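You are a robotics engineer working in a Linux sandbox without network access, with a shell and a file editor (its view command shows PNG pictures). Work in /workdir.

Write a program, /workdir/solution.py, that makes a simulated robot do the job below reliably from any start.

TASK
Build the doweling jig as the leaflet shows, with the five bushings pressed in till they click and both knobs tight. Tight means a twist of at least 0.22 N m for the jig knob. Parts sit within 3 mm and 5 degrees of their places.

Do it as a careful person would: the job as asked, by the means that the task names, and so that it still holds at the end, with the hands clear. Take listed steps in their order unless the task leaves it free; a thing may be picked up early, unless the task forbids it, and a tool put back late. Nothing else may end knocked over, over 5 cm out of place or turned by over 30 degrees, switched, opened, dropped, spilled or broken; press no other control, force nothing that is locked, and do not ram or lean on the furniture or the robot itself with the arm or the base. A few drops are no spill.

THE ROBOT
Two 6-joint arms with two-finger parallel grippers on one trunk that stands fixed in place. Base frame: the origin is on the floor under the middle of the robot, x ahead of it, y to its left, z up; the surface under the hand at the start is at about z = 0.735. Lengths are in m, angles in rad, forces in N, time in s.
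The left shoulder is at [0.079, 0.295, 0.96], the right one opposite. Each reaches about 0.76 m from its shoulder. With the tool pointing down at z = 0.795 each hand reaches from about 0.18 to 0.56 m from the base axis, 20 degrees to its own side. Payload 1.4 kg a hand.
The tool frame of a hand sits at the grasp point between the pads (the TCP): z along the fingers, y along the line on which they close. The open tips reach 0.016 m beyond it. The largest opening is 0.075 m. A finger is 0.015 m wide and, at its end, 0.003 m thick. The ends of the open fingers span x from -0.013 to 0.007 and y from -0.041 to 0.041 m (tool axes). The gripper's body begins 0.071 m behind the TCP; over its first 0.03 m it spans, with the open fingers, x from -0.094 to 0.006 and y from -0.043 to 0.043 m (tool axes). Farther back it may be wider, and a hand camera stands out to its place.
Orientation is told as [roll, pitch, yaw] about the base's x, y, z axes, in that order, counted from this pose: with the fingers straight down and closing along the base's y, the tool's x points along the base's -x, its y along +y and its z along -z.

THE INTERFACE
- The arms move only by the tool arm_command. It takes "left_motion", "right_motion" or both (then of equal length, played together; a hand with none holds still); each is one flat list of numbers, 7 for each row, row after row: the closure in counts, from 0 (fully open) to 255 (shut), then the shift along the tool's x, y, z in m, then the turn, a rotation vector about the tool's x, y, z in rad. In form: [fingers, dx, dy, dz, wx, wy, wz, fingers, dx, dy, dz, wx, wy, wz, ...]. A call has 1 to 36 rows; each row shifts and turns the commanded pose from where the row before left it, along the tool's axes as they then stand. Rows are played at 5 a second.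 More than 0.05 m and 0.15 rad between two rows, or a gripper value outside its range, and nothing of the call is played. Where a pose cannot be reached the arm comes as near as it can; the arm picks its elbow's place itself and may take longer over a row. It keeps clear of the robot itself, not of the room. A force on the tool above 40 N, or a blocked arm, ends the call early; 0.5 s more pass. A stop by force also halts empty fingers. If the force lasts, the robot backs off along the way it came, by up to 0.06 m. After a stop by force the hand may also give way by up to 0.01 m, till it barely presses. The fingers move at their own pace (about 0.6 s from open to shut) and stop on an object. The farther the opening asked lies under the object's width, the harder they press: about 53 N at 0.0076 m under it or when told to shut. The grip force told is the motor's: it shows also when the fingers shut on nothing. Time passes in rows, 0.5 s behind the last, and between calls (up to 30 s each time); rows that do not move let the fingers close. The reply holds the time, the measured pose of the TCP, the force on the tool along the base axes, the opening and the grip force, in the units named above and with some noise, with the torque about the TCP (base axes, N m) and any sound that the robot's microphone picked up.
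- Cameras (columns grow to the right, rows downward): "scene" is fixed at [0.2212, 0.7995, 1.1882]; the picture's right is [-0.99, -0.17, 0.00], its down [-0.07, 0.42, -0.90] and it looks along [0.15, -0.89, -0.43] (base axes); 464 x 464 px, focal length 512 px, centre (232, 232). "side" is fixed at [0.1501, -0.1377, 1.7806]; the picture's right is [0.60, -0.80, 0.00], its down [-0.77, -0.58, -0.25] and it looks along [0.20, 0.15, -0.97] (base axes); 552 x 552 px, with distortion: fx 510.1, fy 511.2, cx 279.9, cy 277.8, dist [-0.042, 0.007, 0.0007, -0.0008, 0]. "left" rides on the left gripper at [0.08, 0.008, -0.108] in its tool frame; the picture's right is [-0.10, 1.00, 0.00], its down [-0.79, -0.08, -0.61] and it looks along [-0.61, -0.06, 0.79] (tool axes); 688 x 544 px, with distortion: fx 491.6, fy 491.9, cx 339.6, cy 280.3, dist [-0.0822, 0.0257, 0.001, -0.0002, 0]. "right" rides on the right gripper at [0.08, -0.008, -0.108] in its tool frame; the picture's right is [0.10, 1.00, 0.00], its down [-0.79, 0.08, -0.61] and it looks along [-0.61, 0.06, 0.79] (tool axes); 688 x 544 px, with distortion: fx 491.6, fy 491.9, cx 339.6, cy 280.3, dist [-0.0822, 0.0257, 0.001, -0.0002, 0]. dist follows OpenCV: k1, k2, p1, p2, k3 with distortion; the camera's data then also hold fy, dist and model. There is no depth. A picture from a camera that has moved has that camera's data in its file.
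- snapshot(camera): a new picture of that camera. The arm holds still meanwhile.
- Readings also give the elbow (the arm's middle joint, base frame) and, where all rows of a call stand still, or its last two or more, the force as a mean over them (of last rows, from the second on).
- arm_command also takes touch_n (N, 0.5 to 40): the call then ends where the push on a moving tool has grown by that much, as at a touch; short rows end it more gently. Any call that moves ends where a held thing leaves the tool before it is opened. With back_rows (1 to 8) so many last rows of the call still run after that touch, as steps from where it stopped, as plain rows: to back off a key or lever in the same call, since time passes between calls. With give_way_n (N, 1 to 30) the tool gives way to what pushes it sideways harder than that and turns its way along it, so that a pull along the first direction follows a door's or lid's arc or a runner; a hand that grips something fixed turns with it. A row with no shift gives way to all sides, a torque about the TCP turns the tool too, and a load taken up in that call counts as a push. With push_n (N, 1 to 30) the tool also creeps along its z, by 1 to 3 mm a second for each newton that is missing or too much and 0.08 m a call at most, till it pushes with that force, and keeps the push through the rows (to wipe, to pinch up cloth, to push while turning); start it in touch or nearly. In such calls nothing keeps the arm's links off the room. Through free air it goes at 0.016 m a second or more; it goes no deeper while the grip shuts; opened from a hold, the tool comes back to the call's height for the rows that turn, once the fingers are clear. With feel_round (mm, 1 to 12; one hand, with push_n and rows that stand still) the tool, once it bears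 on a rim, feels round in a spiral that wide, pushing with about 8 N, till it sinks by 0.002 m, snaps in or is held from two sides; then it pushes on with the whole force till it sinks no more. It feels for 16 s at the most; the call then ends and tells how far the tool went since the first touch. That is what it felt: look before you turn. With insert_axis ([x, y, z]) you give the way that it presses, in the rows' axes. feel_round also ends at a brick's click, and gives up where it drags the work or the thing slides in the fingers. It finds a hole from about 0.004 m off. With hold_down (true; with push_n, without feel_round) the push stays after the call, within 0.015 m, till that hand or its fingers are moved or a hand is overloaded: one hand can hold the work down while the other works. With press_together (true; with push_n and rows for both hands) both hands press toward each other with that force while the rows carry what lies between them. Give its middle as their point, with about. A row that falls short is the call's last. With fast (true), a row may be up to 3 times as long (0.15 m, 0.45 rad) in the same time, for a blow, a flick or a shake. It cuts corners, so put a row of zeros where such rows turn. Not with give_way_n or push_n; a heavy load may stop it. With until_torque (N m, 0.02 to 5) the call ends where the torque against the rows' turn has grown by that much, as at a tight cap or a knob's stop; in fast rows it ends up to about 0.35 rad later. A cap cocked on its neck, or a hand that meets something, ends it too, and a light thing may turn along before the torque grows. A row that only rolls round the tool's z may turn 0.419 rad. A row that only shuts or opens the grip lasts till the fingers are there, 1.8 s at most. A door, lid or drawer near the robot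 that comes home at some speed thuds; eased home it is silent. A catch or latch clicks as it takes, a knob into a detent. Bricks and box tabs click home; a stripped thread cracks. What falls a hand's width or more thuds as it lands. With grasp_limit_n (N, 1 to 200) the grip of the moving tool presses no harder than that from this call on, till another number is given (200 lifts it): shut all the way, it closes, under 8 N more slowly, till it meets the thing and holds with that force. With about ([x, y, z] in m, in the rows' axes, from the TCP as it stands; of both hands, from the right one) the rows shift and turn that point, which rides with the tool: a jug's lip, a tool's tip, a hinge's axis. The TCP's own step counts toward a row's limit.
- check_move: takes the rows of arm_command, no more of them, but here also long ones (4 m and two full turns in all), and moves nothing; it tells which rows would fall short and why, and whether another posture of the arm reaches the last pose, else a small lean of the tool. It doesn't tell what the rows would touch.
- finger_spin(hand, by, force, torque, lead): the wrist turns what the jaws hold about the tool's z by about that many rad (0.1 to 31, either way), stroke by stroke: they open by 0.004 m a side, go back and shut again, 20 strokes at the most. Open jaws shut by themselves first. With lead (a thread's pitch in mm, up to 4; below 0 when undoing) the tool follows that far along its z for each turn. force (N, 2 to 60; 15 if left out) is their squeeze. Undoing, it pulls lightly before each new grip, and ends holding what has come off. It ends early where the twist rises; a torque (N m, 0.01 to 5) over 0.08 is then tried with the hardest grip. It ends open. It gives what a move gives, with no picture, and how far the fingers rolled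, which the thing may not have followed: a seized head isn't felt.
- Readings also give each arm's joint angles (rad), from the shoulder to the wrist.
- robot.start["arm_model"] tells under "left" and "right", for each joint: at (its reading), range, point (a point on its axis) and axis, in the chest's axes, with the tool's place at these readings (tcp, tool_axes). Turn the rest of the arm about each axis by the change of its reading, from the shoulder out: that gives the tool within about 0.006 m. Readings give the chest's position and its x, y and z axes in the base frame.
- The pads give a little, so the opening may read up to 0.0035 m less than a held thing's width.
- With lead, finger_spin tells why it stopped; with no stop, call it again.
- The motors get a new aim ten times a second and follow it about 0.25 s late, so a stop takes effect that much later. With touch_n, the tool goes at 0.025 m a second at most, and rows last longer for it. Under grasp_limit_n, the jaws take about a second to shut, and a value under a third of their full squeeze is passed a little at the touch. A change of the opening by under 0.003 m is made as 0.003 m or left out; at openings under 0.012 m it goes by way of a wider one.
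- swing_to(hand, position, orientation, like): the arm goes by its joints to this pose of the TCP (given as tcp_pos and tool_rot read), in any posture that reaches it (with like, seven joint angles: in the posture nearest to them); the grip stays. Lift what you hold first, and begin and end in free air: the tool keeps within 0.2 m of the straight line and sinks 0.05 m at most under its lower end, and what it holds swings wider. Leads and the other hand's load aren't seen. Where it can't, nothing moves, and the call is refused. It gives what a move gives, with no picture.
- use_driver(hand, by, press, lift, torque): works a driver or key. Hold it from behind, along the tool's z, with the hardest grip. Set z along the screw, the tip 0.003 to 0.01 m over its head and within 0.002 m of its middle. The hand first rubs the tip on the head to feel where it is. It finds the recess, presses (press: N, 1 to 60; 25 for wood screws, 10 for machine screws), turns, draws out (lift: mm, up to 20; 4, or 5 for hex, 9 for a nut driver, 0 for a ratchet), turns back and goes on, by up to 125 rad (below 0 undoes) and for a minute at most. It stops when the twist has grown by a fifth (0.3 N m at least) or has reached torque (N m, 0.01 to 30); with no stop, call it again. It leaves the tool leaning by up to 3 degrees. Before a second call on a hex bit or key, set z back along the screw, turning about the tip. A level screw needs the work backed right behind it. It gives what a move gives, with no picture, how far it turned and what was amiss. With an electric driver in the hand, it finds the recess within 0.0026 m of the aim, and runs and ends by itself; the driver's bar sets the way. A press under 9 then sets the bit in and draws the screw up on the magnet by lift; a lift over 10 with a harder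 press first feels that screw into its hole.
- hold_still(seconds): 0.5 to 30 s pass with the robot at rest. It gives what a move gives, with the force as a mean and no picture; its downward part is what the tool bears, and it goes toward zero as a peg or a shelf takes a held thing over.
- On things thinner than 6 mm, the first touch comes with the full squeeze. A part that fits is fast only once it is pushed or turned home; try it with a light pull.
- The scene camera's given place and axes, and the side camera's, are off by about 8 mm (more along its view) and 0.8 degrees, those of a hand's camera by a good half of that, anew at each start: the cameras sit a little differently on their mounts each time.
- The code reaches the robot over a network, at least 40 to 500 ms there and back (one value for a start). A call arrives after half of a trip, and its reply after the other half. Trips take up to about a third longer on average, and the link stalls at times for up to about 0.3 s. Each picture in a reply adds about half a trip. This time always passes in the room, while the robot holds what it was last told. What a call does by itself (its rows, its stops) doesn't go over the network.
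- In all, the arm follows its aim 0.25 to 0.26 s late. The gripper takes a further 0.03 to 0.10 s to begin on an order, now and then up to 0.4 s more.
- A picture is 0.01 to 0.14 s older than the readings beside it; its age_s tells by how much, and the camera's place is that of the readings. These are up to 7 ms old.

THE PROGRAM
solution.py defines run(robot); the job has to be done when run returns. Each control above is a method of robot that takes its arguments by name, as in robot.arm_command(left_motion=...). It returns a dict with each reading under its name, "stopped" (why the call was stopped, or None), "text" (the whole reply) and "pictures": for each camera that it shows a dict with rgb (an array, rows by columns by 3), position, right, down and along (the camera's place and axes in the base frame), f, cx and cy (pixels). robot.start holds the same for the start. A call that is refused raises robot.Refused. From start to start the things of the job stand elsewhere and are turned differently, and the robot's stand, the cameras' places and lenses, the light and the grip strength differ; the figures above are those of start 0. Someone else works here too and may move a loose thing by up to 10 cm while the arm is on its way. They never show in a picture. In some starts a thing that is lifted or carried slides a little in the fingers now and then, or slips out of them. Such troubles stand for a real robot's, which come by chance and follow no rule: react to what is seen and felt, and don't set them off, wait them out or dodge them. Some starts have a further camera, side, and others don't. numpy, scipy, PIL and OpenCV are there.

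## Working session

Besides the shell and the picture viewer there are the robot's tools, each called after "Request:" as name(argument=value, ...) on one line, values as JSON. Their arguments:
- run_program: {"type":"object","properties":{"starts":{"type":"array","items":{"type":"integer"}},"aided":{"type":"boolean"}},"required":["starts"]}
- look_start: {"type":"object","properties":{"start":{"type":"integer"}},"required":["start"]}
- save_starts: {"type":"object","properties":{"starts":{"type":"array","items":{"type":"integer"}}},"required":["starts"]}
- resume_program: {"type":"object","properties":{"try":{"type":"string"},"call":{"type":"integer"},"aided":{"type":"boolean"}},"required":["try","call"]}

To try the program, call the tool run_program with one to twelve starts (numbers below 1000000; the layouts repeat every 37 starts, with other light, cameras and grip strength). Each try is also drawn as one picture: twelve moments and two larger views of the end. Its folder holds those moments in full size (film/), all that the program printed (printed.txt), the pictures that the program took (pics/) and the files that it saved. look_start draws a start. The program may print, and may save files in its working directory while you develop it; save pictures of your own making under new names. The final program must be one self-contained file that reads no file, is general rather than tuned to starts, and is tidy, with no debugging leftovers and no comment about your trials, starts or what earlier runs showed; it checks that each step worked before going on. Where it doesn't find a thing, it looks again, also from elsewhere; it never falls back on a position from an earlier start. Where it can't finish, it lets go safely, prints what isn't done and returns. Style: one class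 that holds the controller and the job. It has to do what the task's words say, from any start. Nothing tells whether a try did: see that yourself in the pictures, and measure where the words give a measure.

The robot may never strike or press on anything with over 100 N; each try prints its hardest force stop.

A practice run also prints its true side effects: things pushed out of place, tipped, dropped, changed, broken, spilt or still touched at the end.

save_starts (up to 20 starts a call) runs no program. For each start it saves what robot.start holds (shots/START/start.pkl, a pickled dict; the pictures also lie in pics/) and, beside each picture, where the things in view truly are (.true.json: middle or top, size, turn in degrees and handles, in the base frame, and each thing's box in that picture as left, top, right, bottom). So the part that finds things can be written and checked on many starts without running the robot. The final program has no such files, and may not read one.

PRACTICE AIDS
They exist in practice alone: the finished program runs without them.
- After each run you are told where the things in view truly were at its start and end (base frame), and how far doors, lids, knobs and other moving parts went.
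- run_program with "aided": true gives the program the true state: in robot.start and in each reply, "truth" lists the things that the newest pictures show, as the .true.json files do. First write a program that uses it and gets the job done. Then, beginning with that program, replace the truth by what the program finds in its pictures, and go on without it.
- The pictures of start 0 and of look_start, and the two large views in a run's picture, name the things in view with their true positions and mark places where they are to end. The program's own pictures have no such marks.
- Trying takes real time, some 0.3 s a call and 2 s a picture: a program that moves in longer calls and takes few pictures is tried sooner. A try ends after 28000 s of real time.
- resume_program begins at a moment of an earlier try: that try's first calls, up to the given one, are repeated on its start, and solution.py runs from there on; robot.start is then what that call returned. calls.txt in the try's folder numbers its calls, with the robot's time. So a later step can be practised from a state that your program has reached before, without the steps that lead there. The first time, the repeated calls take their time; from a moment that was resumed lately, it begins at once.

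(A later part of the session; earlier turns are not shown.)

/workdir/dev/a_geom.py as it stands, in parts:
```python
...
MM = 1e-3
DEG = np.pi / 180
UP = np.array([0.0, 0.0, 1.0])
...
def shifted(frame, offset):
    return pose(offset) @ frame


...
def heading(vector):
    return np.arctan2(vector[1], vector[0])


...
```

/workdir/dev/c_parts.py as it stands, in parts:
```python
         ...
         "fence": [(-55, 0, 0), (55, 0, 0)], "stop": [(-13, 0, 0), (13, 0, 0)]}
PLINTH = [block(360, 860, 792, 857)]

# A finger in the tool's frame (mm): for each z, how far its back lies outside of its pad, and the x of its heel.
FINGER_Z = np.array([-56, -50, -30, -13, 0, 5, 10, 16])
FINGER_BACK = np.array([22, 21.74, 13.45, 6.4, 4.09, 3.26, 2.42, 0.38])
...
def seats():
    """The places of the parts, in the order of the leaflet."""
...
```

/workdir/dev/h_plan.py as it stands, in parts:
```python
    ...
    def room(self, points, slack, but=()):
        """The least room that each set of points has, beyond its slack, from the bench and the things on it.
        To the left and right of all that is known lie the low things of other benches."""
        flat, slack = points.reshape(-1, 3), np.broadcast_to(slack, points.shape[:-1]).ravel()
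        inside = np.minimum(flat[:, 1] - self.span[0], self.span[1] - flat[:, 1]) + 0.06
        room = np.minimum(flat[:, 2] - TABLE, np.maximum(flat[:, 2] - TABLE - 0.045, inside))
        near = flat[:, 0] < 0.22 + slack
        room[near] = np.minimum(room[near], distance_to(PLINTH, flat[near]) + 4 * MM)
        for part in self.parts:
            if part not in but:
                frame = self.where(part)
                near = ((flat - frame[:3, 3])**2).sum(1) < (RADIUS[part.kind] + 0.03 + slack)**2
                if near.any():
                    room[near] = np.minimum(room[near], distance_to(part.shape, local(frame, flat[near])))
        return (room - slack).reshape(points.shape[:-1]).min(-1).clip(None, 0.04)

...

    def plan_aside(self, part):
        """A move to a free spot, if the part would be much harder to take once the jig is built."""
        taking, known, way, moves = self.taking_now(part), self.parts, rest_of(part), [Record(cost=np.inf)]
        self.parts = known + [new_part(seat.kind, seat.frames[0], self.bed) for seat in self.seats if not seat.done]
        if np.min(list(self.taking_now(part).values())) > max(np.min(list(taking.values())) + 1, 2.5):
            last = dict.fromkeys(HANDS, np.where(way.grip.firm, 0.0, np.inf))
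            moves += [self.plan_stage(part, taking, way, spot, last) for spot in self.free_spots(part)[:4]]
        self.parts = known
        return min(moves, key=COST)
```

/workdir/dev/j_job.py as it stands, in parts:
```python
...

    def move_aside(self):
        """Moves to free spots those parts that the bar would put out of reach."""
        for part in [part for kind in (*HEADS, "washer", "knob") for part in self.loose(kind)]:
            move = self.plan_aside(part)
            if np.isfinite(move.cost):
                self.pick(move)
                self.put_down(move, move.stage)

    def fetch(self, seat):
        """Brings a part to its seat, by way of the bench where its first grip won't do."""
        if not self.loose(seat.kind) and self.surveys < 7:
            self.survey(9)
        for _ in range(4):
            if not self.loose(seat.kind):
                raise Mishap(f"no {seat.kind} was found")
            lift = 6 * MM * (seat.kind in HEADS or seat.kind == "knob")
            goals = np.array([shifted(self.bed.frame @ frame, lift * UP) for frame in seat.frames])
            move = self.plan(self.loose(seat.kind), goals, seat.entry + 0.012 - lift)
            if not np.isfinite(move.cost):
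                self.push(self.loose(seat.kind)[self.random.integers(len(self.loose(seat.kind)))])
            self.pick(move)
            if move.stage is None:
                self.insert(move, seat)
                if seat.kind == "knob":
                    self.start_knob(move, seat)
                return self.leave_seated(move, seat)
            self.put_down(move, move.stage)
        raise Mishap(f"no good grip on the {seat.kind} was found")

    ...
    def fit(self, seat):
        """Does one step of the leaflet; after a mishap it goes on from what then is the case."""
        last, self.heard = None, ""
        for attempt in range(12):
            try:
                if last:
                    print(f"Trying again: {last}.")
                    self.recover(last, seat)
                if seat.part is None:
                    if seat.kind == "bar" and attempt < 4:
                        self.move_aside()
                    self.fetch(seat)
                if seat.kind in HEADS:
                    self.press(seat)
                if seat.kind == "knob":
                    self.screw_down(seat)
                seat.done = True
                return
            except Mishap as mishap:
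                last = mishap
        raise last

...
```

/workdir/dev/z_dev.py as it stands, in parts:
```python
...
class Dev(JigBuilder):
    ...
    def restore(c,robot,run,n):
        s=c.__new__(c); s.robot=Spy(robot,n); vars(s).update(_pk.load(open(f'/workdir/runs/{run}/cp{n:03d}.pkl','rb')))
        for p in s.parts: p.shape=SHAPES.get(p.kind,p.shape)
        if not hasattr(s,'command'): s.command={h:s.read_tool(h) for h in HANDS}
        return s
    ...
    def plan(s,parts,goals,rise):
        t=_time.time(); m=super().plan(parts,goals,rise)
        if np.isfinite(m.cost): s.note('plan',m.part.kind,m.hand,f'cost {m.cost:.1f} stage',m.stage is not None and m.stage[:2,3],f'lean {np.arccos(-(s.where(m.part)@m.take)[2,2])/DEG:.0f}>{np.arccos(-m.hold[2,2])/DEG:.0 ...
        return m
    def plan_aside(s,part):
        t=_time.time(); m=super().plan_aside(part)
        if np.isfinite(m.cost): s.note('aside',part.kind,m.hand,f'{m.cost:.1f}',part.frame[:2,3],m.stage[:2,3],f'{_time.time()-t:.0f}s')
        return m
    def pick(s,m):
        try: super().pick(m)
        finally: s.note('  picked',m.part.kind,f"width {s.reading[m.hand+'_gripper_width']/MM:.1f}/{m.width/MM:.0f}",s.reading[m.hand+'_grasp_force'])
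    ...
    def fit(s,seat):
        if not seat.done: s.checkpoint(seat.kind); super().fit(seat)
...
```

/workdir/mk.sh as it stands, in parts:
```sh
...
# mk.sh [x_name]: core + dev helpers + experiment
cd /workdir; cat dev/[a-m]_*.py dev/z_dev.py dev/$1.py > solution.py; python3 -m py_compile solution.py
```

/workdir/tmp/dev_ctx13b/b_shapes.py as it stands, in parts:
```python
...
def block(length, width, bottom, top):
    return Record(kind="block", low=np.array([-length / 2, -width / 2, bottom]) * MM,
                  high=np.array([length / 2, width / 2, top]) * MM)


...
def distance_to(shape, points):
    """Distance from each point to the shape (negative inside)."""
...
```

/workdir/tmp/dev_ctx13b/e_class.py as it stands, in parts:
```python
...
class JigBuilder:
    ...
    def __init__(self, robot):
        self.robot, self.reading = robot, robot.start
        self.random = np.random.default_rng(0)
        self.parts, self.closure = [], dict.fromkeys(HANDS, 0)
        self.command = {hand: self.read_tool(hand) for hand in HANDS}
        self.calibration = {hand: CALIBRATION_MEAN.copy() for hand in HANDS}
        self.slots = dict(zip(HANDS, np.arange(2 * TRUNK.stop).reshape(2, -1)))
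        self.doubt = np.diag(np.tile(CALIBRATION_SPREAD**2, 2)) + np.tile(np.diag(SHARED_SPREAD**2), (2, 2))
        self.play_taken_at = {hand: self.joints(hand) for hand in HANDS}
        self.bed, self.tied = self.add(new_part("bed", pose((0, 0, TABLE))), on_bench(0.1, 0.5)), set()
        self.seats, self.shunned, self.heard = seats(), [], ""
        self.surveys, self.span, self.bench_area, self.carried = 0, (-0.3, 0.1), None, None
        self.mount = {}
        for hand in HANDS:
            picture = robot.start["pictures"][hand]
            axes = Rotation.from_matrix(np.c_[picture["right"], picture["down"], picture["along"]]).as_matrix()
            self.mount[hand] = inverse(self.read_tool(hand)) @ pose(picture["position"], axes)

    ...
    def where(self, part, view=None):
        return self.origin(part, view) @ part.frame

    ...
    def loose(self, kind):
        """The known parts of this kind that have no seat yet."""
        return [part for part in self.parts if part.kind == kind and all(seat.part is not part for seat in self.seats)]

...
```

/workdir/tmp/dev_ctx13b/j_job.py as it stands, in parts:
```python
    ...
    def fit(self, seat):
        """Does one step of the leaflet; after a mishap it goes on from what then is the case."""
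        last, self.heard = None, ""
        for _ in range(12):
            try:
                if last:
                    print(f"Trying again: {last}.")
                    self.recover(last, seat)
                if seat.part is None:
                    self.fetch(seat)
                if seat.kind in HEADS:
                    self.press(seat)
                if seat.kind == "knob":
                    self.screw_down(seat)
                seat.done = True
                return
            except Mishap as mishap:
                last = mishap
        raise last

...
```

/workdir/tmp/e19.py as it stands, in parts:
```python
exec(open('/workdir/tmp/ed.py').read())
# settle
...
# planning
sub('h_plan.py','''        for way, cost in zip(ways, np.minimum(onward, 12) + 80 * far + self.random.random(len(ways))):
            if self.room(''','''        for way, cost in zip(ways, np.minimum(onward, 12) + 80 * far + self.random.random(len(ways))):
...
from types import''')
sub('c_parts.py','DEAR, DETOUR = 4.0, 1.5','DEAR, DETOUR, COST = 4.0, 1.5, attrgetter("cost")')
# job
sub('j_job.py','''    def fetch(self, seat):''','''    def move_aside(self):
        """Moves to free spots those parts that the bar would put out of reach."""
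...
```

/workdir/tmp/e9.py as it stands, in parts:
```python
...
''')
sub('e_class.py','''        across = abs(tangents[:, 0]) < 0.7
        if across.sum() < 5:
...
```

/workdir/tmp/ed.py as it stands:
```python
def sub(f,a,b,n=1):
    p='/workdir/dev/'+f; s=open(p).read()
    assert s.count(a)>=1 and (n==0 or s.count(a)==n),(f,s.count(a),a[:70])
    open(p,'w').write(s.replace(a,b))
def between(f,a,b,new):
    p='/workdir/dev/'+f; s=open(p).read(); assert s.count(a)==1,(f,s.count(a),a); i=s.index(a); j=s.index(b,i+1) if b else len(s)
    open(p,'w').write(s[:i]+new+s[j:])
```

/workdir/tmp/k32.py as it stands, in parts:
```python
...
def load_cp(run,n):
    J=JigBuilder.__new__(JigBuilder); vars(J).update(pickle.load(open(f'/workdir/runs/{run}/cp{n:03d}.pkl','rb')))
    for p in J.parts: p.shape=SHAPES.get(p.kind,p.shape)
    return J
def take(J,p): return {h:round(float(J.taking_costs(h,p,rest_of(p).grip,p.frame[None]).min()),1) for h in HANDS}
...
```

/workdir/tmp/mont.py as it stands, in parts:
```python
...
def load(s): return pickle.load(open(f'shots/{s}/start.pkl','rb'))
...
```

```bash
cd /workdir; cat dev/d_image.py dev/f_find.py; cat tmp/ed.py; free -m
```

```text
# ---------------------------------------------------------------- pictures

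TONES = np.array([[0.3, 0.5, 0.2], [0.55, -0.55, 0.0], [0.25, 0.25, -0.5]], np.float32).T
TINTS = np.array([[0.3, 0.5, 0.2], [1, -1, 0], [0, 1, -1]]).T
VIVID = np.float32([1, 5, 5])
FAINT_EDGE = 0.02
SWELL = 0.7  # by how many pixels light and blur may make a thing look larger or smaller


def develop(picture):
    """A view: the undistorted picture with its brightness and colour channels."""
    lens = np.array([[picture["f"], 0, picture["cx"]], [0, picture.get("fy", picture["f"]), picture["cy"]], [0, 0, 1]])
    rgb = cv2.undistort(np.ascontiguousarray(picture["rgb"]), lens, np.array(picture.get("dist", np.zeros(5)), float))
    grey = np.median(rgb[::8, ::8], (0, 1)) + 1
    tones = cv2.GaussianBlur(np.float32(rgb * (grey.mean() / grey)) @ TONES, (0, 0), 0.8)
    return Record(rgb=rgb, tones=tones, focal=np.diag(lens)[:2], centre=lens[:2, 2], fields={},
                  free=np.ones(rgb.shape[:2], np.uint8))


def project(view, camera, points):
    seen = local(camera, points)
    return seen[..., :2] / np.maximum(seen[..., 2:], 1e-3) * view.focal + view.centre


def sample(image, pixels, blend=cv2.INTER_LINEAR):
    """The image's values at the pixels (rows by columns by 2); zero outside of it."""
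    return cv2.remap(image, pixels.astype(np.float32).clip(-1e4, 1e4), None, blend)


def edge_weight(strength):
    return strength**2 / (strength**2 + FAINT_EDGE**2)


def edge_field(view, blur):
    """Sharp edges as vectors at twice the angle of their normal, spread by blur pixels. Colour counts for more than
    brightness: it tells steel from the bench, and shadows have none."""
    if not view.fields:
        gain = 0.125 * VIVID / (view.tones[..., :1] + 30)
        gx, gy = cv2.Sobel(view.tones, -1, 1, 0) * gain, cv2.Sobel(view.tones, -1, 0, 1) * gain
        field = np.dstack([(gx * gx - gy * gy).sum(2), 2 * (gx * gy).sum(2)])
        size, angle = np.linalg.norm(field, axis=2)**0.5 + 1e-6, np.arctan2(field[..., 1], field[..., 0]) / 2
        grid, step = np.dstack(np.indices(size.shape)[::-1]), np.dstack([np.cos(angle), np.sin(angle)])
        beside = np.array([sample(size, grid + away * step) for away in (-1, 1, -3, 3)])
        sharp = (size - beside[2:].min(0)).clip(0) * (size >= beside[:2].max(0))
        view.fields[0] = field * (view.free * edge_weight(sharp) / size**2)[..., None]
    if blur not in view.fields:
        view.fields[blur] = cv2.GaussianBlur(view.fields[0], (0, 0), blur) * np.float32(3.5 * blur)
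    return view.fields[blur]


def field_score(view, blur, pixels, normals):
    """For each row of pixels: how well they lie on edges that have these normals."""
    found = sample(edge_field(view, blur), pixels)
    return (found[..., 0] * (normals[:, 0]**2 - normals[:, 1]**2) + found[..., 1] * 2 * normals.prod(1)).clip(-0.2, 1).mean(-1)


def find_edges(view, pixels, normals, reach):
    """For each pixel: how far along its normal the best edge within reach lies, and that edge's weight."""
    steps = np.arange(-reach - 1, reach + 1.1, 0.5)
    across = pixels[:, None] + steps[:, None] * normals[:, None]
    profile = sum(sample(view.tones, across + k * (normals[:, ::-1] * (-1, 1))[:, None]) for k in (-1.3, 0, 1.3)) / 3
    slope = np.linalg.norm(profile[:, 2:] - profile[:, :-2], axis=2)
    before, middle, after, steps = slope[:, :-2], slope[:, 1:-1], slope[:, 2:], steps[2:-2]
    weight = edge_weight(middle / (profile[:, 2:-2, 0] + 30)) * ((middle >= before) & (middle > after))
    best = np.arange(len(pixels)), (weight * middle**0.3 * np.exp(-0.5 * (steps / reach)**2)).argmax(1)
    bend = np.minimum(before[best] - 2 * middle[best] + after[best], -1e-6)
    return steps[best[1]] + np.clip(0.25 * (before[best] - after[best]) / bend, -0.3, 0.3), weight[best]


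def pixel_motion(view, camera, points):
    """How the pixels of points in the base frame move (n x 2 x 6) with a motion (v, w) of these points."""
    seen = local(camera, points)
    slope = np.concatenate([np.tile(np.eye(2), (len(seen), 1, 1)), -(seen[:, :2] / seen[:, 2:])[..., None]], 2)
    slope = slope * (view.focal / seen[:, 2:])[..., None] @ camera[:3, :3].T
    return np.concatenate([slope, np.cross(points[:, None], slope)], 2)


def trace(view, camera, frame, points, tangents):
    """Edge points of a frame: their places in the base frame, their pixels and their normals in the picture."""
    points = place(frame, points)
    pixels = project(view, camera, points)
    along = project(view, camera, points + 1e-5 * tangents @ frame[:3, :3].T) - pixels
    return points, pixels, along[:, ::-1] * (-1, 1) / (np.linalg.norm(along, axis=1, keepdims=True) + 1e-15)


def in_view(view, pixels):
    return sample(view.free, pixels[None], cv2.INTER_NEAREST)[0] > 0


def paint_out(free, pixels, rim):
    hull = cv2.convexHull(pixels.clip(-5000, 5000).round().astype(np.int32))
    cv2.fillConvexPoly(free, hull, 0)
    cv2.polylines(free, [hull], True, 0, rim)


def best_shift(view, pixels, normals, modes, random):
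    """Anneals the amounts of the modes (n x 2 x k, pixels for one sigma each) that best lay the points on edges."""
    size = np.sqrt((modes**2).sum(1).mean(0)) + 1e-9
    blur = max([1] + [b for b in (2, 4, 8) if b < 0.5 * size.max()])
    tries, spread = np.zeros((1, len(size))), np.full(len(size), 1.3)
    while True:
        for count in 1200, 400:
            parents = tries[random.integers(len(tries), size=count)]
            tries = np.vstack([tries, parents + spread * random.standard_normal(parents.shape)])
            score = field_score(view, blur, pixels + np.einsum("nik,tk->tni", modes, tries, optimize=True), normals)
            tries = tries[np.argsort(0.004 * (tries**2).sum(1) - score)[:30]]
            spread = np.minimum(0.7 * blur / size, 0.7)
        if blur == 1:
            return tries[0]
        blur //= 2


# A map of the bench from above, in cells of 2.5 mm.
CELL = 2.5 * MM
BENCH = np.dstack(np.meshgrid(np.arange(0.11, 0.86, CELL), np.arange(-0.74, 0.48, CELL), indexing="ij"))


def bench_at(height):
    return np.dstack([BENCH, np.full(BENCH.shape[:2], TABLE + height)])


def footprint_peaks(values, known, size, yaws, count):
    """The best places (score, x, y, yaw) for a rectangle that is high in the map and low all around."""
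    half = int((np.hypot(*size) / 2 + 0.022) / CELL)
    cells = np.dstack(np.mgrid[-half:half + 1, -half:half + 1]) * CELL
    best, best_yaw = np.full(values.shape, -9.0), np.zeros(values.shape)
    for yaw in yaws:
        gap = (abs(cells @ rot_z(yaw)[:2, :2]) - np.array(size) / 2).max(2)
        inner, outer = gap < 0, (gap > 0.007) & (gap < 0.02)
        kernel = (inner / inner.sum() - outer / outer.sum()).astype(np.float32)
        score = cv2.filter2D(((values - 0.3) * known).astype(np.float32), -1, kernel, borderType=cv2.BORDER_CONSTANT)
        best, best_yaw = np.maximum(best, score), np.where(score > best, yaw, best_yaw)
    peaks = np.argwhere(best >= cv2.dilate(best, np.ones((9, 9))))
    return sorted(((best[i, j], *BENCH[i, j], best_yaw[i, j]) for i, j in peaks if best[i, j] > 0.1), reverse=True)[:count]


def blobs(bench, wanted):
    """The spots (x, y, 0) in the wanted part of the map where something small lies on plain bench, best first."""
    radius = np.hypot(*np.mgrid[-20:21, -20:21]) * CELL

    def mean(values, window):
        total, count = (cv2.filter2D(np.float32(layer * bench.known), -1, window / window.sum()) for layer in (values, 1))
        return total / (count + 0.1)

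    def lone(values, size, near, far):
        plain = np.maximum(bench.edgy, bench.solid) < 0.25
        return mean(values, np.exp(-(radius / size)**4)) * mean(plain, (radius > near) & (radius < far)).clip(0)**0.5

    score = np.maximum(lone(0.2 * bench.solid + 0.8 * bench.edgy, 0.014, 0.022, 0.035), 0.8 * lone(bench.solid, 0.02, 0.036, 0.05))
    peaks = np.argwhere((score >= cv2.dilate(score, np.ones((11, 11)))) & (score > 0.2) & wanted)
    return [np.r_[BENCH[i, j], 0] for i, j in sorted(peaks, key=lambda peak: -score[tuple(peak)])]


def leaflet_in(bench, behind):
    """The frame of the leaflet, which leans back from a long pale edge beyond this x, or None."""
    cells, best = np.dstack(np.mgrid[-45:46, -100:101]) * CELL, (0.3, None)
    for yaw in np.arange(-24, 25, 1.5) * DEG:
        back, along = np.moveaxis(cells @ rot_z(yaw)[:2, :2], 2, 0)
        sheet = (back > 0) & (back < 0.015) & (abs(along) < 0.21)
        around = (back > -0.02) & (back < 0.015) & (abs(along) < 0.24) & ~sheet
        score = cv2.filter2D(np.float32(bench.pale), -1, sheet / sheet.sum() - around / around.sum(), borderType=cv2.BORDER_CONSTANT)
        score *= BENCH[..., 0] > behind
        if score.max() > best[0]:
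            foot = pose((*BENCH[np.unravel_index(score.argmax(), score.shape)], TABLE), rot_z(yaw) @ rot_y(25 * DEG))
            best = score.max(), foot @ pose((0.046, 0, 0))
    return best[1]



    # ------------------------------------------------------------ finding things

    def unexplained(self, view, but=()):
        """The pixels that show neither the gripper nor a known thing."""
        camera, free = self.camera(view), view.free.copy()
        for part in self.parts:
            for solid in part.shape[:1 + 4 * (part is self.bed) + 3 * (part.kind in HEADS)] * (part not in but):
                corners = place(self.where(part, view), corners_of(solid))
                if local(camera, corners)[:, 2].min() > 0.02:
                    paint_out(free, project(view, camera, corners), 7)
        return free

    def bench_map(self, views, height, but=()):
        """Seen from above: how much the bench at this height looks like wood or any solid thing, how pale and how rich
        in edges it is, and where that is known. Things already found are left out."""
        points = bench_at(height)
        total = np.zeros((*points.shape[:2], 5), np.float32)
        for view in views:
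            camera = self.camera(view)
            free = view.unexplained = self.unexplained(view, but)
            pixels, away = project(view, camera, points), camera[:3, 3] - points
            distance = np.linalg.norm(away, axis=2)
            weight = sample(free, pixels, cv2.INTER_NEAREST) * (away[..., 2] > 0.5 * distance) * away[..., 2] / distance**3
            weight[weight > 0] *= ~crossed(PLINTH, points[weight > 0], camera[:3, 3], 5 * MM)
            if weight.any():
                colour = np.log(sample(cv2.blur(view.rgb, (3, 3)), pixels) + np.float32(10))
                warmth, light = colour[..., 0] - colour[..., 2], colour[..., 1]
                warmth -= np.percentile(warmth[weight > 0], 15)
                light -= np.median(light[(weight > 0) & (warmth < 0.04)])
                edges = sample(cv2.GaussianBlur(np.linalg.norm(edge_field(view, 0), axis=2)**2, (0, 0), 3), pixels)
                layers = np.dstack([(warmth - 0.07) / 0.08, (light - 0.18) / 0.1, (-light - 0.25) / 0.2, 7 * edges, np.ones_like(light)])
                total += weight[..., None] * layers.clip(0, 1)
        warm, pale, dark, edgy = (total[..., :4] / (total[..., 4:] + 1e-9)).transpose(2, 0, 1)
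        return Record(wood=np.maximum(warm, pale), solid=np.maximum(warm, dark), pale=pale, edgy=edgy, known=total[..., 4] > 0)

    def bed_guesses(self, view):
        """The frames at which the bed may lie, by the patches of wood in a view."""
        bench = self.bench_map([view], 0.02, but=self.parts)
        peaks = footprint_peaks(bench.wood, bench.known, (0.285, 0.115), np.arange(0, np.pi, 4 * DEG), 2)
        frames = [pose((x, y, TABLE), rot_z(turn)) for _, x, y, yaw in peaks for turn in (yaw, yaw + np.pi)]
        return [frame for frame in frames + [self.bed.frame] if frame[:3, 0] @ self.bed.frame[:3, 0] > 0.5] if self.tied else frames

    def find_bed(self, views):
        """Finds the bed, and which way round it lies, in the views of one hand, whose own errors may still be unknown.
        Of the guesses that fit one view it keeps the one that the others bear out best."""
        def fit(view):
            self.renew_play(view.hand, view.joints)
            return self.sight(view, self.bed, 0.5), len(self.visible_edges(view, self.bed)[0])

        before, guesses, best = self.memory(), [], (0.68, None)
        for view, frame in [(view, frame) for view in views for frame in self.bed_guesses(view)]:
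            self.bed.frame = self.bed.frame if self.tied else frame
            self.nudge(view, self.bed, frame)
            guesses.append((fit(view), view, self.memory()))
            self.recall(before)
        for first, seen_in, memory in sorted(guesses, key=lambda guess: -guess[0][0] * guess[0][1] / (guess[0][1] + 15))[:5]:
            self.recall(memory)
            shares, counts = np.transpose([first] + [fit(view) for view in views if view is not seen_in])
            if shares @ counts / (counts.sum() + 40) > best[0]:
                best = shares @ counts / (counts.sum() + 40), self.memory()
        self.recall(best[1] or before)
        if best[1]:
            self.tied.add(views[0].hand)
        for view in views:
            view.fields = {}

    def best_views(self, views, spot, count=3):
        """The views that show this spot of the bench best."""
        around = spot + 0.014 * np.array([[0, 0, 0], [1, 0, 0], [-1, 0, 0], [0, 1, 0], [0, -1, 0]])
        rated = []
        for view in views:
            camera = self.camera(view)
            eye = camera[:3, 3]
            shown = in_view(view, project(view, camera, around))
            shown[shown] = ~self.hidden(around[shown], eye, view)
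            if shown.sum() >= 3:
                rated.append((shown.mean()**2 * (eye[2] - spot[2])**0.5 / norm(eye - spot)**1.5, len(rated), view))
        return [view for rating, _, view in sorted(rated, reverse=True)[:count] if rating > 0.45 * max(rated)[0]]

    def match(self, views, kind, frames, reach, together=True):
        """Shifts each frame along the bench, by up to reach, to where its edges fit best: (score, frame), best first."""
        shifts, found = np.mgrid[-7:8, -7:8].reshape(2, -1).T * reach / 7, []
        for frame in frames:
            scores, total = [np.zeros(len(shifts))], 20
            for view in views:
                (*edges, shown), camera = self.visible_edges(view, new_part(kind, frame)), self.camera(view)
                if len(edges[0]) >= 15:
                    spots, pixels, normals = trace(view, camera, frame, *edges)
                    moved = pixels + np.einsum("nik,tk->tni", pixel_motion(view, camera, spots)[..., :2], shifts)
                    blur = 3 if reach / 7 * view.focal[0] / norm(camera[:3, 3] - frame[:3, 3]) > 2.4 else 1.5 if together else 1
                    scores.append(field_score(view, blur, moved, normals) * len(spots))
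                    total += len(spots) * (1 if kind in FOOTPRINTS else max(1, 0.8 / shown))
            score = np.sum(scores, 0)
            found.append(((score.max() if together else np.max(scores, 1).sum()) / total, shifted(frame, np.r_[shifts[score.argmax()], 0])))
        return sorted(found, key=lambda pair: -pair[0])

    def surroundings(self, view, kind, frame):
        """How many stray edges lie just around the thing, how much better it stands out from the bench than its
        border does, and its colour against the bench: lightness, redness and yellowness, as logs of ratios."""
        camera = self.camera(view)
        eye, outside = local(frame, camera[:3, 3]), np.ones_like(view.free)
        for solid in SHAPES[kind]:
            if solid.kind != "ring":
                paint_out(outside, project(view, camera, place(frame, corners_of(solid))), 1)
        scale = view.focal[0] / norm(eye)
        x, y, width, height = cv2.boundingRect(1 - outside)
        box = np.s_[max(y - 45, 0):y + height + 45, max(x - 45, 0):x + width + 45]
        out, inward = (cv2.distanceTransform(mask, cv2.DIST_L2, 3) for mask in (outside[box], 1 - outside[box]))
        free, colour = view.unexplained[box] > 0, np.log(cv2.blur(view.rgb[box], (3, 3)) + 8.0) @ TINTS
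        own, border = free & (inward > 0.8 * MM * scale), free & (out > 1.5 + MM * scale) & (out < 1.5 + 5 * MM * scale)
        ground = colour[free & (out > 8 * MM * scale) & (out < 45)]
        if min(own.sum(), border.sum(), len(ground)) < 10:
            return np.full(5, np.nan)
        colour -= np.median(ground[ground[:, 1] + ground[:, 2] <= np.median(ground[:, 1] + ground[:, 2])], 0)
        odd = np.minimum(np.linalg.norm(colour / (0.6, 0.035, 0.045), axis=2), 1)
        stray = (np.linalg.norm(edge_field(view, 0)[box][border], axis=1)**4).sum() / ((out > 0) & (out < 1.2)).sum()
        return np.r_[stray, odd[own].mean() - odd[border].mean(), np.median(colour[own], 0)]

    def identify(self, views, kind, frames, reach):
        """The likeliest place of a thing of this kind that lies about like one of the frames: its score and frame."""
        best = Record(score=-1.0, kind=kind, frame=frames[0])
        coarse = self.match(views, kind, frames, reach)
        for score, frame in coarse[:6]:
            if score > max(0.12, coarse[0][0] - 0.15):
                turns = np.linspace(-6, 6, 5) * DEG * np.sqrt(min(1, 0.03 / RADIUS[kind])) if len(frames) > 1 else [0]
                score, frame = self.match(views, kind, [twisted(frame, np.r_[np.zeros(5), turn]) for turn in turns], 2.5 * MM, False)[0]
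                looks = np.array([self.surroundings(view, kind, frame) for view in views])
                if np.isfinite(looks).any() and not self.taken(frame):
                    looks = np.nanmean(looks, 0)
                    low, high = np.reshape(COLOURS[kind], (3, 2)).T
                    off_colour = np.maximum(np.maximum(low - looks[2:], looks[2:] - high), 0) @ (0.4, 1.5, 1.2)
                    total = score * (1 + 1.4 * looks[1]) - 0.22 * looks[0] - off_colour
                    if total > best.score:
                        best = Record(score=total, kind=kind, frame=frame)
        return best

    def best_sightings(self, views, spot, kinds, ways=1):
        """For each kind and way to rest: how well it explains what these views show at a spot. Best first."""
        views = self.best_views(views, spot + (TABLE + 0.01) * UP)
        found = [self.identify(views, kind, laid_out(way, spot), 0.014 + 0.005 * (RADIUS[kind] > 0.035))
                 for kind in kinds for way in RESTS[kind][:ways]]
        return sorted(found, key=lambda sighting: -sighting.score)

    def taken(self, frame):
        """Whether a known thing is already there."""
        spot = place(frame, [(0, 0, 2 * MM)])
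        return any(distance_to(part.shape, local(self.where(part), spot))[0] < 6 * MM for part in self.parts)

    def accept(self, views, sighting):
        """Takes the sighted thing into what is believed."""
        part = self.add(new_part(sighting.kind, sighting.frame), on_bench(2 * MM, 0.1 * MM / RADIUS[sighting.kind] * 12))
        for view in self.best_views(views, sighting.frame[:3, 3] + 0.02 * UP, 3 + 5 * (part.kind in FOOTPRINTS)):
            self.renew_play(view.hand, view.joints)
            self.sight(view, part, 0.55)
        for view in views:
            view.unexplained = self.unexplained(view)
        self.span = min(self.span[0], part.frame[1, 3]), max(self.span[1], part.frame[1, 3])

    def find_large(self, views, ways=1):
        """Finds the long parts and the holder."""
        bench = self.bench_map(views, 0.012)
        for kind in filter(self.lacking, FOOTPRINTS):
            peaks = footprint_peaks(bench.wood, bench.known, FOOTPRINTS[kind], np.arange(0, np.pi, 4 * DEG), 4)
            found = [self.identify(self.best_views(views, np.array([x, y, TABLE + 0.02])), kind,
                                   [pose((x, y, 0), rot_z(yaw + turn * DEG)) @ way.frame for turn in range(-6, 7, 2)], 0.011)
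                     for _, x, y, yaw in peaks for way in RESTS[kind][:min(ways, 3)]]
            best = max(found, key=lambda sighting: sighting.score, default=None)
            if best and best.score > SURE:
                self.accept(views, best)

    def find_small(self, views, ways=1, count=60, looks=8, least=LIKELY):
        """Finds the small parts that are lacking; goes for a close look at those that the views leave in doubt.
        What is still lacking then is taken to be the best of these that scores the least given."""
        def kinds():
            return [kind for kind in RESTS if kind not in FOOTPRINTS and self.lacking(kind)]

        bench = self.bench_map(views, 0.008)
        wanted = (abs(BENCH - self.bed.frame[:2, 3]) < (0.4, 0.56)).all(2) & (BENCH[..., 0] < 0.78)
        doubtful, faint = [], []
        for rank, spot in enumerate(blobs(bench, wanted)[:count]):
            for best in self.best_sightings(views, spot, kinds(), ways)[:1]:
                if best.score > SURE:
                    self.accept(views, best)
                elif best.score > 0.2:
                    doubtful.append((best.score - 0.004 * rank, best.frame))
        for _, frame in sorted(doubtful, key=lambda pair: -pair[0]):
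            if looks and kinds() and not self.taken(frame):
                looks -= 1
                for view in self.look_at(frame[:3, 3], 0.1):
                    best = self.best_sightings([view], frame[:3, 3] * (1, 1, 0), kinds(), ways)[0]
                    if best.score > LIKELY:
                        self.accept([view], best)
                    elif best.score > least:
                        faint.append((view, best))
        for view, best in sorted(faint, key=lambda pair: -pair[1].score):
            if self.lacking(best.kind) and not self.taken(best.frame):
                self.accept([view], best)

    def survey(self, ways=1):
        """Looks over the whole bench with both hands, each time from somewhat other places."""
        offset, views = SURVEY_OFFSETS[self.surveys % len(SURVEY_OFFSETS)], []
        for hand in HANDS:
            self.set_jaws(hand, OPEN)
            if self.surveys:
                self.park(hand)
        self.surveys += 1
        for lookouts in zip(*LOOKOUTS.values()):
            aims = {hand: within_range(hand, pose(np.add(at[:3], offset), rot_z(at[4]) @ rot_y(at[3]) @ DOWN))
                    for hand, at in zip(HANDS, lookouts)}
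            self.play({hand: self.rows(hand, [aim], straight=False) for hand, aim in aims.items()}, rest=2)
            views += [self.look(hand) for hand in HANDS]
        for hand in HANDS[::-1]:
            own = [view for view in views if view.hand == hand]
            if self.surveys == 1:
                self.fit_camera(own)
            self.find_bed(own)
        views = [view for view in views if view.hand in self.tied]
        if views:
            leaflet = leaflet_in(self.bench_map(views, 0), self.bed.frame[0, 3] + 0.12)
            if leaflet is not None and self.lacking("leaflet"):
                self.add(new_part("leaflet", leaflet), np.zeros(6))
            self.find_large(views, ways)
            self.find_small(views, ways, least=FAINT if self.surveys > 1 else LIKELY)
def sub(f,a,b,n=1):
    p='/workdir/dev/'+f; s=open(p).read()
    assert s.count(a)>=1 and (n==0 or s.count(a)==n),(f,s.count(a),a[:70])
    open(p,'w').write(s.replace(a,b))
def between(f,a,b,new):
    p='/workdir/dev/'+f; s=open(p).read(); assert s.count(a)==1,(f,s.count(a),a); i=s.index(a); j=s.index(b,i+1) if b else len(s)
    open(p,'w').write(s[:i]+new+s[j:])
               total        used        free      shared  buff/cache   available
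Mem:            3984         383        3529          13         341        3600
Swap:              0           0           0
```

```bash
cd /workdir; export OMP_NUM_THREADS=1; cp -r dev tmp/dev_ctx14; cat > tmp/e20.py <<'E'
exec(open('/workdir/tmp/ed.py').read())
between('h_plan.py','\n    def plan_aside(self, part):',None,'')
between('j_job.py','    def move_aside(self):','    def fetch(self, seat):','')
sub('j_job.py','''                    if seat.kind == "bar" and attempt < 4:
                        self.move_aside()
''','')
sub('j_job.py','for attempt in range(12):','for _ in range(12):')
between('z_dev.py','    def plan_aside(s,part):','    def pick(s,m):','')
sub('h_plan.py','distance_to(PLINTH, flat[near]) + 4 * MM)','distance_to(PLINTH, flat[near]) + self.leeway)')
sub('e_class.py','self.seats, self.shunned, self.heard = seats(), [], ""','self.seats, self.shunned, self.heard, self.leeway = seats(), [], "", LEEWAYS[0]')
sub('c_parts.py','PLINTH = [block(360, 860, 792, 857)]\n','''PLINTH = [block(360, 860, 792, 857)]
# The plinth's place is known to a few millimetres only: how much of its usual room the hand may give up there.
LEEWAYS = 4 * MM, 6 * MM, 9 * MM
''')
sub('j_job.py','''            move = self.plan(self.loose(seat.kind), goals, seat.entry + 0.012 - lift)
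''','''            move = self.plan_closely(self.loose(seat.kind), goals, seat.entry + 0.012 - lift)
''')
open('/workdir/dev/h_plan.py','a').write('''
    def plan_closely(self, parts, goals, rise):
        """A plan that goes no nearer to the plinth than it has to."""
        for leeway in LEEWAYS:
            self.leeway = leeway
            move = self.plan(parts, goals, rise)
            self.leeway = LEEWAYS[0]
            if np.isfinite(move.cost) or min(part.frame[0, 3] for part in parts) > 0.26:
                break
        return move
''')
sub('z_dev.py',"        if not hasattr(s,'command')","        s.leeway=LEEWAYS[0]\n        if not hasattr(s,'command')")
E
python3 tmp/e20.py; tail -25 dev/h_plan.py; sed -i 's/^    return J$/    J.leeway=LEEWAYS[0]; return J/' tmp/k32.py; cat > tmp/k38.py <<'E'
__name__='x'
exec(open('/workdir/tmp/k32.py').read())
J=load_cp('027_start180',662); seat=J.seats[-1]
goals=np.array([shifted(J.bed.frame@f,6*MM*UP) for f in seat.frames]); t=time.time()
m=J.plan_closely(J.loose('knob'),goals,seat.entry+.006); print(m.cost,m.hand,m.stage,m.aslant,time.time()-t)
t=J.where(m.part)@m.take; print(np.arccos(-t[2,2])/DEG,heading(-t[:3,2])/DEG)
E
python3 tmp/k38.py; cat > dev/x_res.py <<'E'
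def run(robot):
    import traceback
    J=Dev.restore(robot,'027_start180',662)
    try:
        for seat in J.seats: J.fit(seat)
    except Exception: print(traceback.format_exc()[-700:])
E
./mk.sh x_res
```

```text
        best = min((self.cheapest(part, costs, goals, rise, DEAR * (part.kind == "knob" and part.frame[2, 2] < 0.9))
                    for part, costs in zip(parts, taking)), key=COST)
        ways = RESTS[parts[0].kind][:2] * int(best.cost >= DEAR)
        for way, (part, costs) in product(ways, zip(parts, taking)):
            downward = rest_of(part).grip.hold[:, :3, 2] @ way.frame[2, :3] < -0.4
            handy = best.cost < 2 * DEAR or part.kind in MARKS and any(rest_of(part) is other for other in ways)
            if not (np.isfinite(list(costs.values())) & downward).any() or way is not ways[0] and handy:
                continue
            laying = np.where((part.kind in MARKS and way is not ways[0]) & (way.grip.hold[:, 2, 2] < -0.55), DEAR, np.inf)
            last = {hand: np.minimum(self.placing_costs(hand, part, way.grip, goals, rise, np.isfinite(way.grip.cost)).min(0), laying)
                    for hand in HANDS}
            for tried, spot in enumerate(self.free_spots(part)):
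                if best.cost >= DEAR - 1.5 + 0.25 * tried:
                    best = min(best, self.plan_stage(part, costs, way, spot, last), key=COST)
        return best

    def plan_closely(self, parts, goals, rise):
        """A plan that goes no nearer to the plinth than it has to."""
        for leeway in LEEWAYS:
            self.leeway = leeway
            move = self.plan(parts, goals, rise)
            self.leeway = LEEWAYS[0]
            if np.isfinite(move.cost) or min(part.frame[0, 3] for part in parts) > 0.26:
                break
        return move
6.637916271048236 left [[ 0.98 -0.21  0.    0.26]
 [ 0.21  0.98  0.    0.06]
 [ 0.    0.    1.    0.73]
 [ 0.    0.    0.    1.  ]] 1 6.531704902648926
25.000000000000004 15.126650455012403
```

Request:
resume_program(try="027_start180", call=662, aided=true)

```text
start 180: the program ran to its end; ended at 1574 s after 179 calls; force stops 0; side effects: none; picture: runs/029_start180/film.png
truly, at the start (base frame, m): jig bed middle [0.382, -0.04, 0.79], turned -97.0 degrees; jig fence middle [0.518, 0.043, 0.751], turned 98.0 degrees; jig stop middle [0.206, -0.327, 0.749], turned 67.0 degrees; guide bar middle [0.259, -0.022, 0.745], turned -95.0 degrees; turned spacer middle [0.327, 0.161, 0.755], turned -23.0 degrees; thick jig washer middle [0.461, -0.291, 0.739], turned 121.0 degrees; turned spacer middle [0.34, 0.287, 0.755], turned -96.0 degrees; thick jig washer middle [0.407, -0.363, 0.739], turned 73.0 degrees; small drill bushing middle [0.558, 0.212, 0.743], turned -62.0 degrees; medium drill bushing middle [0.204, 0.199, 0.744], turned -72.0 degrees; large drill bushing middle [0.344, 0.218, 0.748], turned -154.0 degrees; medium drill bushing middle [0.21, 0.152, 0.744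], turned 164.0 degrees; small drill bushing middle [0.289, 0.308, 0.743], turned -154.0 degrees; jig knob middle [0.186, -0.02, 0.748], turned 177.0 degrees; jig knob middle [0.227, -0.253, 0.748], turned -120.0 degrees; bushing holder middle [0.428, 0.193, 0.748], turned -97.0 degrees
truly, at the end (base frame, m): jig bed middle [0.383, -0.039, 0.79], turned -96.0 degrees; jig fence middle [0.41, -0.042, 0.783], turned 84.0 degrees; jig stop middle [0.376, 0.031, 0.781], turned -96.0 degrees; guide bar middle [0.375, -0.038, 0.817], turned -96.0 degrees; turned spacer middle [0.363, -0.148, 0.787], turned -41.0 degrees; thick jig washer middle [0.363, -0.148, 0.831], turned 146.0 degrees; turned spacer middle [0.387, 0.071, 0.787], turned 17.0 degrees; thick jig washer middle [0.397, 0.121, 0.739], turned 134.0 degrees; small drill bushing middle [0.382, 0.024, 0.824], turned -150.0 degrees; medium drill bushing middle [0.372, -0.071, 0.824], turned -144.0 degrees; large drill bushing middle [0.365, 0.221, 0.746], turned -98.0 degrees; medium drill bushing middle [0.379, -0.005, 0.825], turned -159.0 degrees; small drill bushing middle [0.308, -0.101, 0.748], turned -6.0 degrees; jig knob middle [0.363, -0.148, 0.848], turned -138.0 degrees; jig knob middle [0.508, 0.051, 0.751], turned 113.0 degrees; raised panel middle [0.316, 0.46, 0.746], turned -93.0 degrees
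Trying again: the hand did not get to the knob.
```

```bash
cd /workdir; ls runs | tail -3; grep -v "sight " runs/029_start180/notes.txt | cut -c1-190 | head -70; cat runs/029_start180/printed.txt
```

```text
027_start184
028_start180
029_start180
[662 1213s] == checkpoint knob
[662 1213s] plan knob left cost 6.6 stage [0.26 0.06] lean 25>25 roll 0 aslant 1 6s
[663 1226s]   ! arm_command None ["left hand out of reach, approached as far as the arm can: row 11 (row 11: the arm would meet the robot's body; short by 0.01 m and 0.0 rad)"]
[664 1227s]   ! arm_command None ["left hand out of reach, approached as far as the arm can: row 1 (row 1: the arm would meet the robot's body; short by 0.013 m and 0.052 rad)"]
[665 1228s]   ! arm_command None ["left hand out of reach, approached as far as the arm can: row 1 (row 1: the arm would meet the robot's body; short by 0.014 m and 0.052 rad)"]
[666 1229s]   ! arm_command None ["left hand out of reach, approached as far as the arm can: row 1 (row 1: the arm would meet the robot's body; short by 0.014 m and 0.052 rad)"]
[667 1230s]   ! arm_command None ["left hand out of reach, approached as far as the arm can: row 1 (row 1: the arm would meet the robot's body; short by 0.014 m and 0.052 rad)"]
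[668 1231s]   ! arm_command None ["left hand out of reach, approached as far as the arm can: row 1 (row 1: the arm would meet the robot's body; short by 0.014 m and 0.052 rad)"]
[669 1232s]   ! arm_command None ["left hand out of reach, approached as far as the arm can: row 1 (row 1: the arm would meet the robot's body; short by 0.014 m and 0.052 rad)"]
[670 1233s]   ! arm_command None ["left hand out of reach, approached as far as the arm can: row 1 (row 1: the arm would meet the robot's body; short by 0.014 m and 0.052 rad)"]
[671 1234s]   ! arm_command None ["left hand out of reach, approached as far as the arm can: row 1 (row 1: the arm would meet the robot's body; short by 0.014 m and 0.052 rad)"]
[672 1235s]   ! arm_command None ["left hand out of reach, approached as far as the arm can: row 1 (row 1: the arm would meet the robot's body; short by 0.014 m and 0.052 rad)"]
[673 1235s]   refind knob 1.49 TRUE [0.186, -0.02, 0.748] y177.0 t0
[674 1237s]   ! arm_command None ["left hand out of reach, approached as far as the arm can: row 1 (row 1: the arm would meet the robot's body; short by 0.014 m and 0.052 rad)"]
[675 1238s]   ! arm_command None ["left hand out of reach, approached as far as the arm can: row 1 (row 1: the arm would meet the robot's body; short by 0.014 m and 0.052 rad)"]
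[676 1239s]   ! arm_command None ["left hand out of reach, approached as far as the arm can: row 1 (row 1: the arm would meet the robot's body; short by 0.015 m and 0.052 rad)"]
[677 1240s]   ! arm_command None ["left hand out of reach, approached as far as the arm can: row 1 (row 1: the arm would meet the robot's body; short by 0.014 m and 0.052 rad)"]
[678 1241s]   ! arm_command None ["left hand out of reach, approached as far as the arm can: row 1 (row 1: the arm would meet the robot's body; short by 0.014 m and 0.052 rad)"]
[679 1242s]   ! arm_command None ["left hand out of reach, approached as far as the arm can: row 1 (row 1: the arm would meet the robot's body; short by 0.014 m and 0.052 rad)"]
[680 1243s]   ! arm_command None ["left hand out of reach, approached as far as the arm can: row 1 (row 1: the arm would meet the robot's body; short by 0.014 m and 0.052 rad)"]
[681 1244s]   ! arm_command None ["left hand out of reach, approached as far as the arm can: row 1 (row 1: the arm would meet the robot's body; short by 0.015 m and 0.052 rad)"]
[682 1244s]   ! arm_command None ["left hand out of reach, approached as far as the arm can: row 1 (row 1: the arm would meet the robot's body; short by 0.013 m and 0.052 rad)"]
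[682 1244s]   picked knob width 46.2/38 0.1
[682 1244s] MISHAP the hand did not get to the knob
[684 1247s] plan knob left cost 8.6 stage [0.26 0.06] lean 25>25 roll 0 aslant 1 21s
[687 1273s]   refind knob 1.49 TRUE [0.186, -0.02, 0.748] y177.0 t0
[691 1279s]   picked knob width 38.9/38 50.4
[696 1287s]   feed 2 calls from [-2.04  0.27  6.95] [0.2  0.15 0.04] to [-2.38  0.64  0.76] [-0.9, 1.4, 2.2] TRUE [0.263, 0.054, 0.748] y-133.0 t1
[696 1287s]    track knob bias [0. 0.] 2.5 0.8
[699 1291s] plan knob right cost 0.0 stage False lean 0>0 roll 0 aslant 0 1s
[703 1301s]   refind knob 0.97 TRUE [0.263, 0.054, 0.748] y-133.0 t0
[710 1311s]   picked knob width 38.9/38 50.8
[720 1325s]   feed 2 calls from [-0.28  0.14 10.62] [-0.04  0.21  0.14] to [-0.33 -0.28  6.67] [2.5, 1.2, -0.1] TRUE [0.362, -0.148, 0.856] y-109.0 t1
[720 1325s]    track knob bias [0. 0.] 9.2 6.7
[723 1334s]   stroke 179/180 F4 [0.02] [(0.79, -96.0), (0.855, 72.0)]
[724 1335s]   pull True 1.0 [1.1, 0.6, -5.0] TRUE [0.363, -0.148, 0.855] y72.0 t0 [([0.383, -0.039, 0.79], 0)]
[735 1358s]   stroke 180/180 F0 [0.06] [(0.79, -96.0), (0.854, -111.0)]
[741 1373s]   stroke 180/180 F0 [0.01] [(0.79, -96.0), (0.854, 68.0)]
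[747 1390s]   stroke 179/180 F0 [0.08] [(0.79, -96.0), (0.853, -112.0)]
[753 1405s]   stroke 179/180 F0 [0.04] [(0.79, -96.0), (0.852, 68.0)]
[760 1424s]   stroke 179/180 F0 [0.05] [(0.79, -96.0), (0.852, -112.0)]
[766 1439s]   stroke 179/180 F0 [0.02] [(0.79, -96.0), (0.851, 68.0)]
[772 1454s]   stroke 179/180 F0 [0.07] [(0.79, -96.0), (0.85, -113.0)]
[783 1475s]   stroke 180/180 F12 [0.05, 0.03, 0.04, 0.02] [(0.79, -96.0), (0.85, 67.0)]
[793 1494s]   stroke 179/180 F12 [0.03, 0.03, 0.03, 0.02] [(0.79, -96.0), (0.849, -113.0)]
[803 1514s]   stroke 179/180 F12 [0.07, 0.08, 0.06, 0.03] [(0.79, -96.0), (0.849, 68.0)]
[814 1536s]   stroke 179/180 F12 [0.06, 0.0, -0.01, 0.15] [(0.79, -96.0), (0.848, -113.0)]
[820 1546s]   ! arm_command stopped in row 3 (right hand): the torque grew by the amount asked; the commanded pose is now the measured one ['stopped in row 3 (right hand): the torque grew by
[821 1547s]   stroke 12/180 F12 [np.float64(0.23500000000000001)] [(0.79, -96.0), (0.848, -125.0)]
[838 1570s]   stroke 24/45 F22 [0.18, 0.18, 0.07, 0.11, 0.3, 0.27, 0.35, 0.47, 0.44, 0.54] [(0.79, -96.0), (0.848, -138.0)]
Trying again: the hand did not get to the knob.
```

View /workdir/runs/029_start180/film.png

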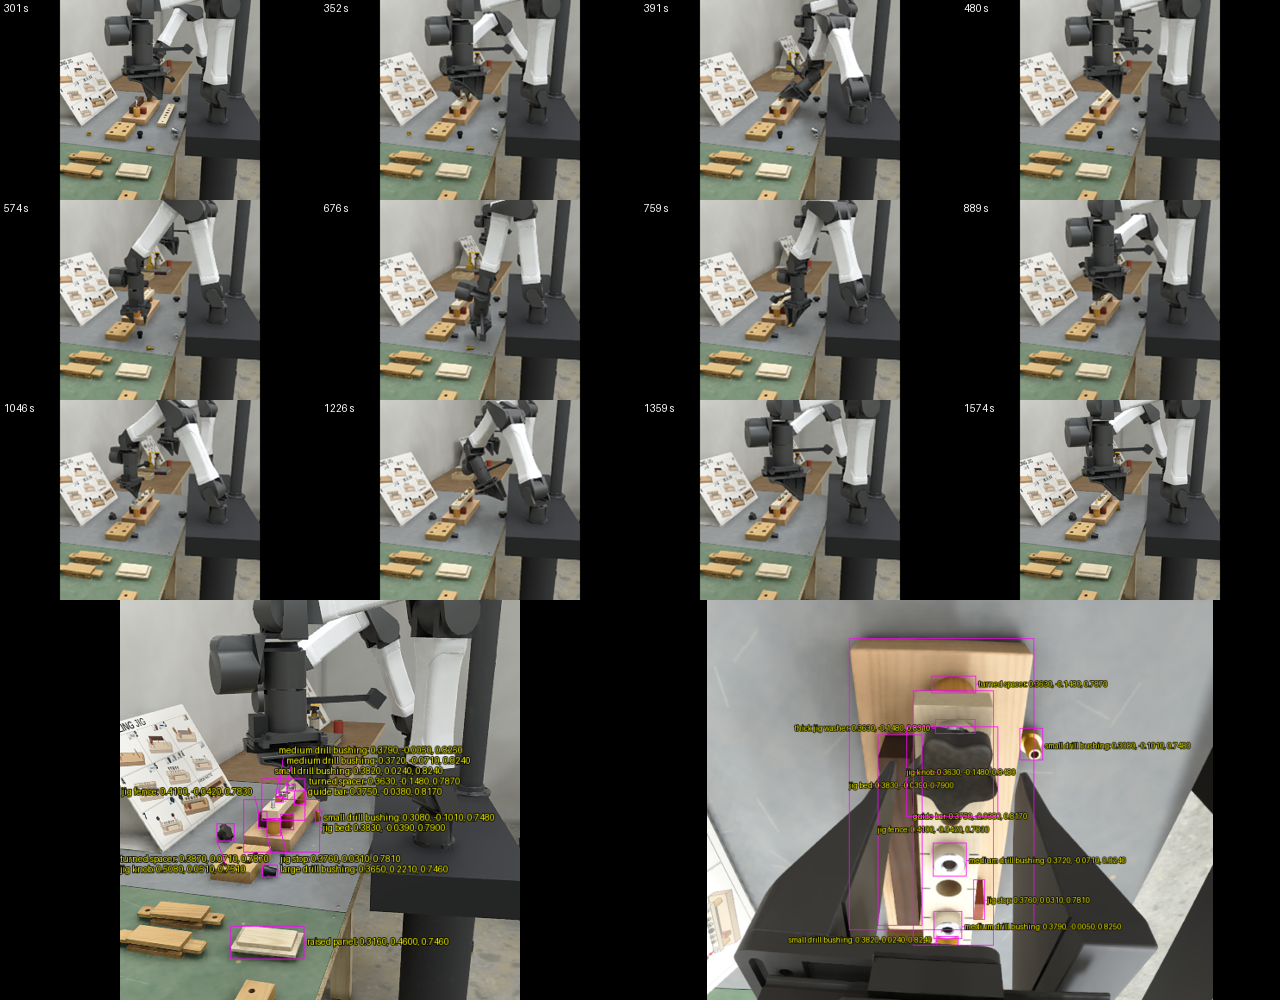

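```bash
cd /workdir; export OMP_NUM_THREADS=1; cat > tmp/k39.py <<'E'
import pickle,sys
for run,upto in ('027_start180',662),('029_start180',674):
    f=open(f'/workdir/runs/{run}/log.pkl','rb'); T={}
    last=None
    while True:
        try: n,name,kw,o=pickle.load(f)
        except EOFError: break
        if n>upto: break
        if o.get('truth') and (n>=(520 if run[2]=='7' else 0)):
            for t in o['truth']:
                if any(k in t['name'] for k in('bushing','washer','knob')) and 'holder' not in t['name']: T[(t['name'],round(t['centre'][0],2),round(t['centre'][1],2))]=(n,t['centre'])
    print(run)
    for k,v in sorted(T.items()): print('  ',k[0],v)
E
python3 tmp/k39.py; grep -c . runs/027_start180/calls.txt; diff <(sed -n 1,662p runs/027_start180/calls.txt) <(sed -n 1,662p runs/029_start180/calls.txt) | head -8
```

```text
027_start180
   jig knob (662, [0.186, -0.02, 0.748])
   jig knob (525, [0.224, -0.253, 0.798])
   jig knob (524, [0.227, -0.253, 0.748])
   jig knob (531, [0.384, 0.072, 0.857])
   jig knob (662, [0.386, 0.072, 0.848])
   large drill bushing (575, [0.374, -0.038, 0.824])
   large drill bushing (662, [0.375, -0.037, 0.824])
   medium drill bushing (662, [0.371, -0.07, 0.824])
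   medium drill bushing (624, [0.379, -0.005, 0.824])
   medium drill bushing (662, [0.378, -0.004, 0.824])
   small drill bushing (569, [0.365, -0.099, 0.824])
   small drill bushing (662, [0.368, -0.099, 0.824])
   small drill bushing (655, [0.382, 0.024, 0.824])
   small drill bushing (662, [0.382, 0.025, 0.824])
   thick jig washer (662, [0.362, -0.147, 0.831])
   thick jig washer (662, [0.387, 0.072, 0.831])
029_start180
   jig knob (674, [0.186, -0.02, 0.748])
   jig knob (674, [0.508, 0.051, 0.751])
   large drill bushing (674, [0.365, 0.221, 0.746])
   medium drill bushing (674, [0.37, -0.07, 0.824])
   medium drill bushing (674, [0.377, -0.005, 0.825])
   small drill bushing (674, [0.357, -0.112, 0.835])
   small drill bushing (674, [0.38, 0.024, 0.824])
   thick jig washer (674, [0.362, -0.147, 0.831])
   thick jig washer (674, [0.397, 0.121, 0.739])
758
282,662c282,662
< 282 516.0 s arm_command
< 283 517.6 s arm_command
< 284 518.8 s arm_command
< 285 520.1 s arm_command
< 286 521.6 s arm_command
< 287 527.4 s arm_command
< 288 528.6 s arm_command
```

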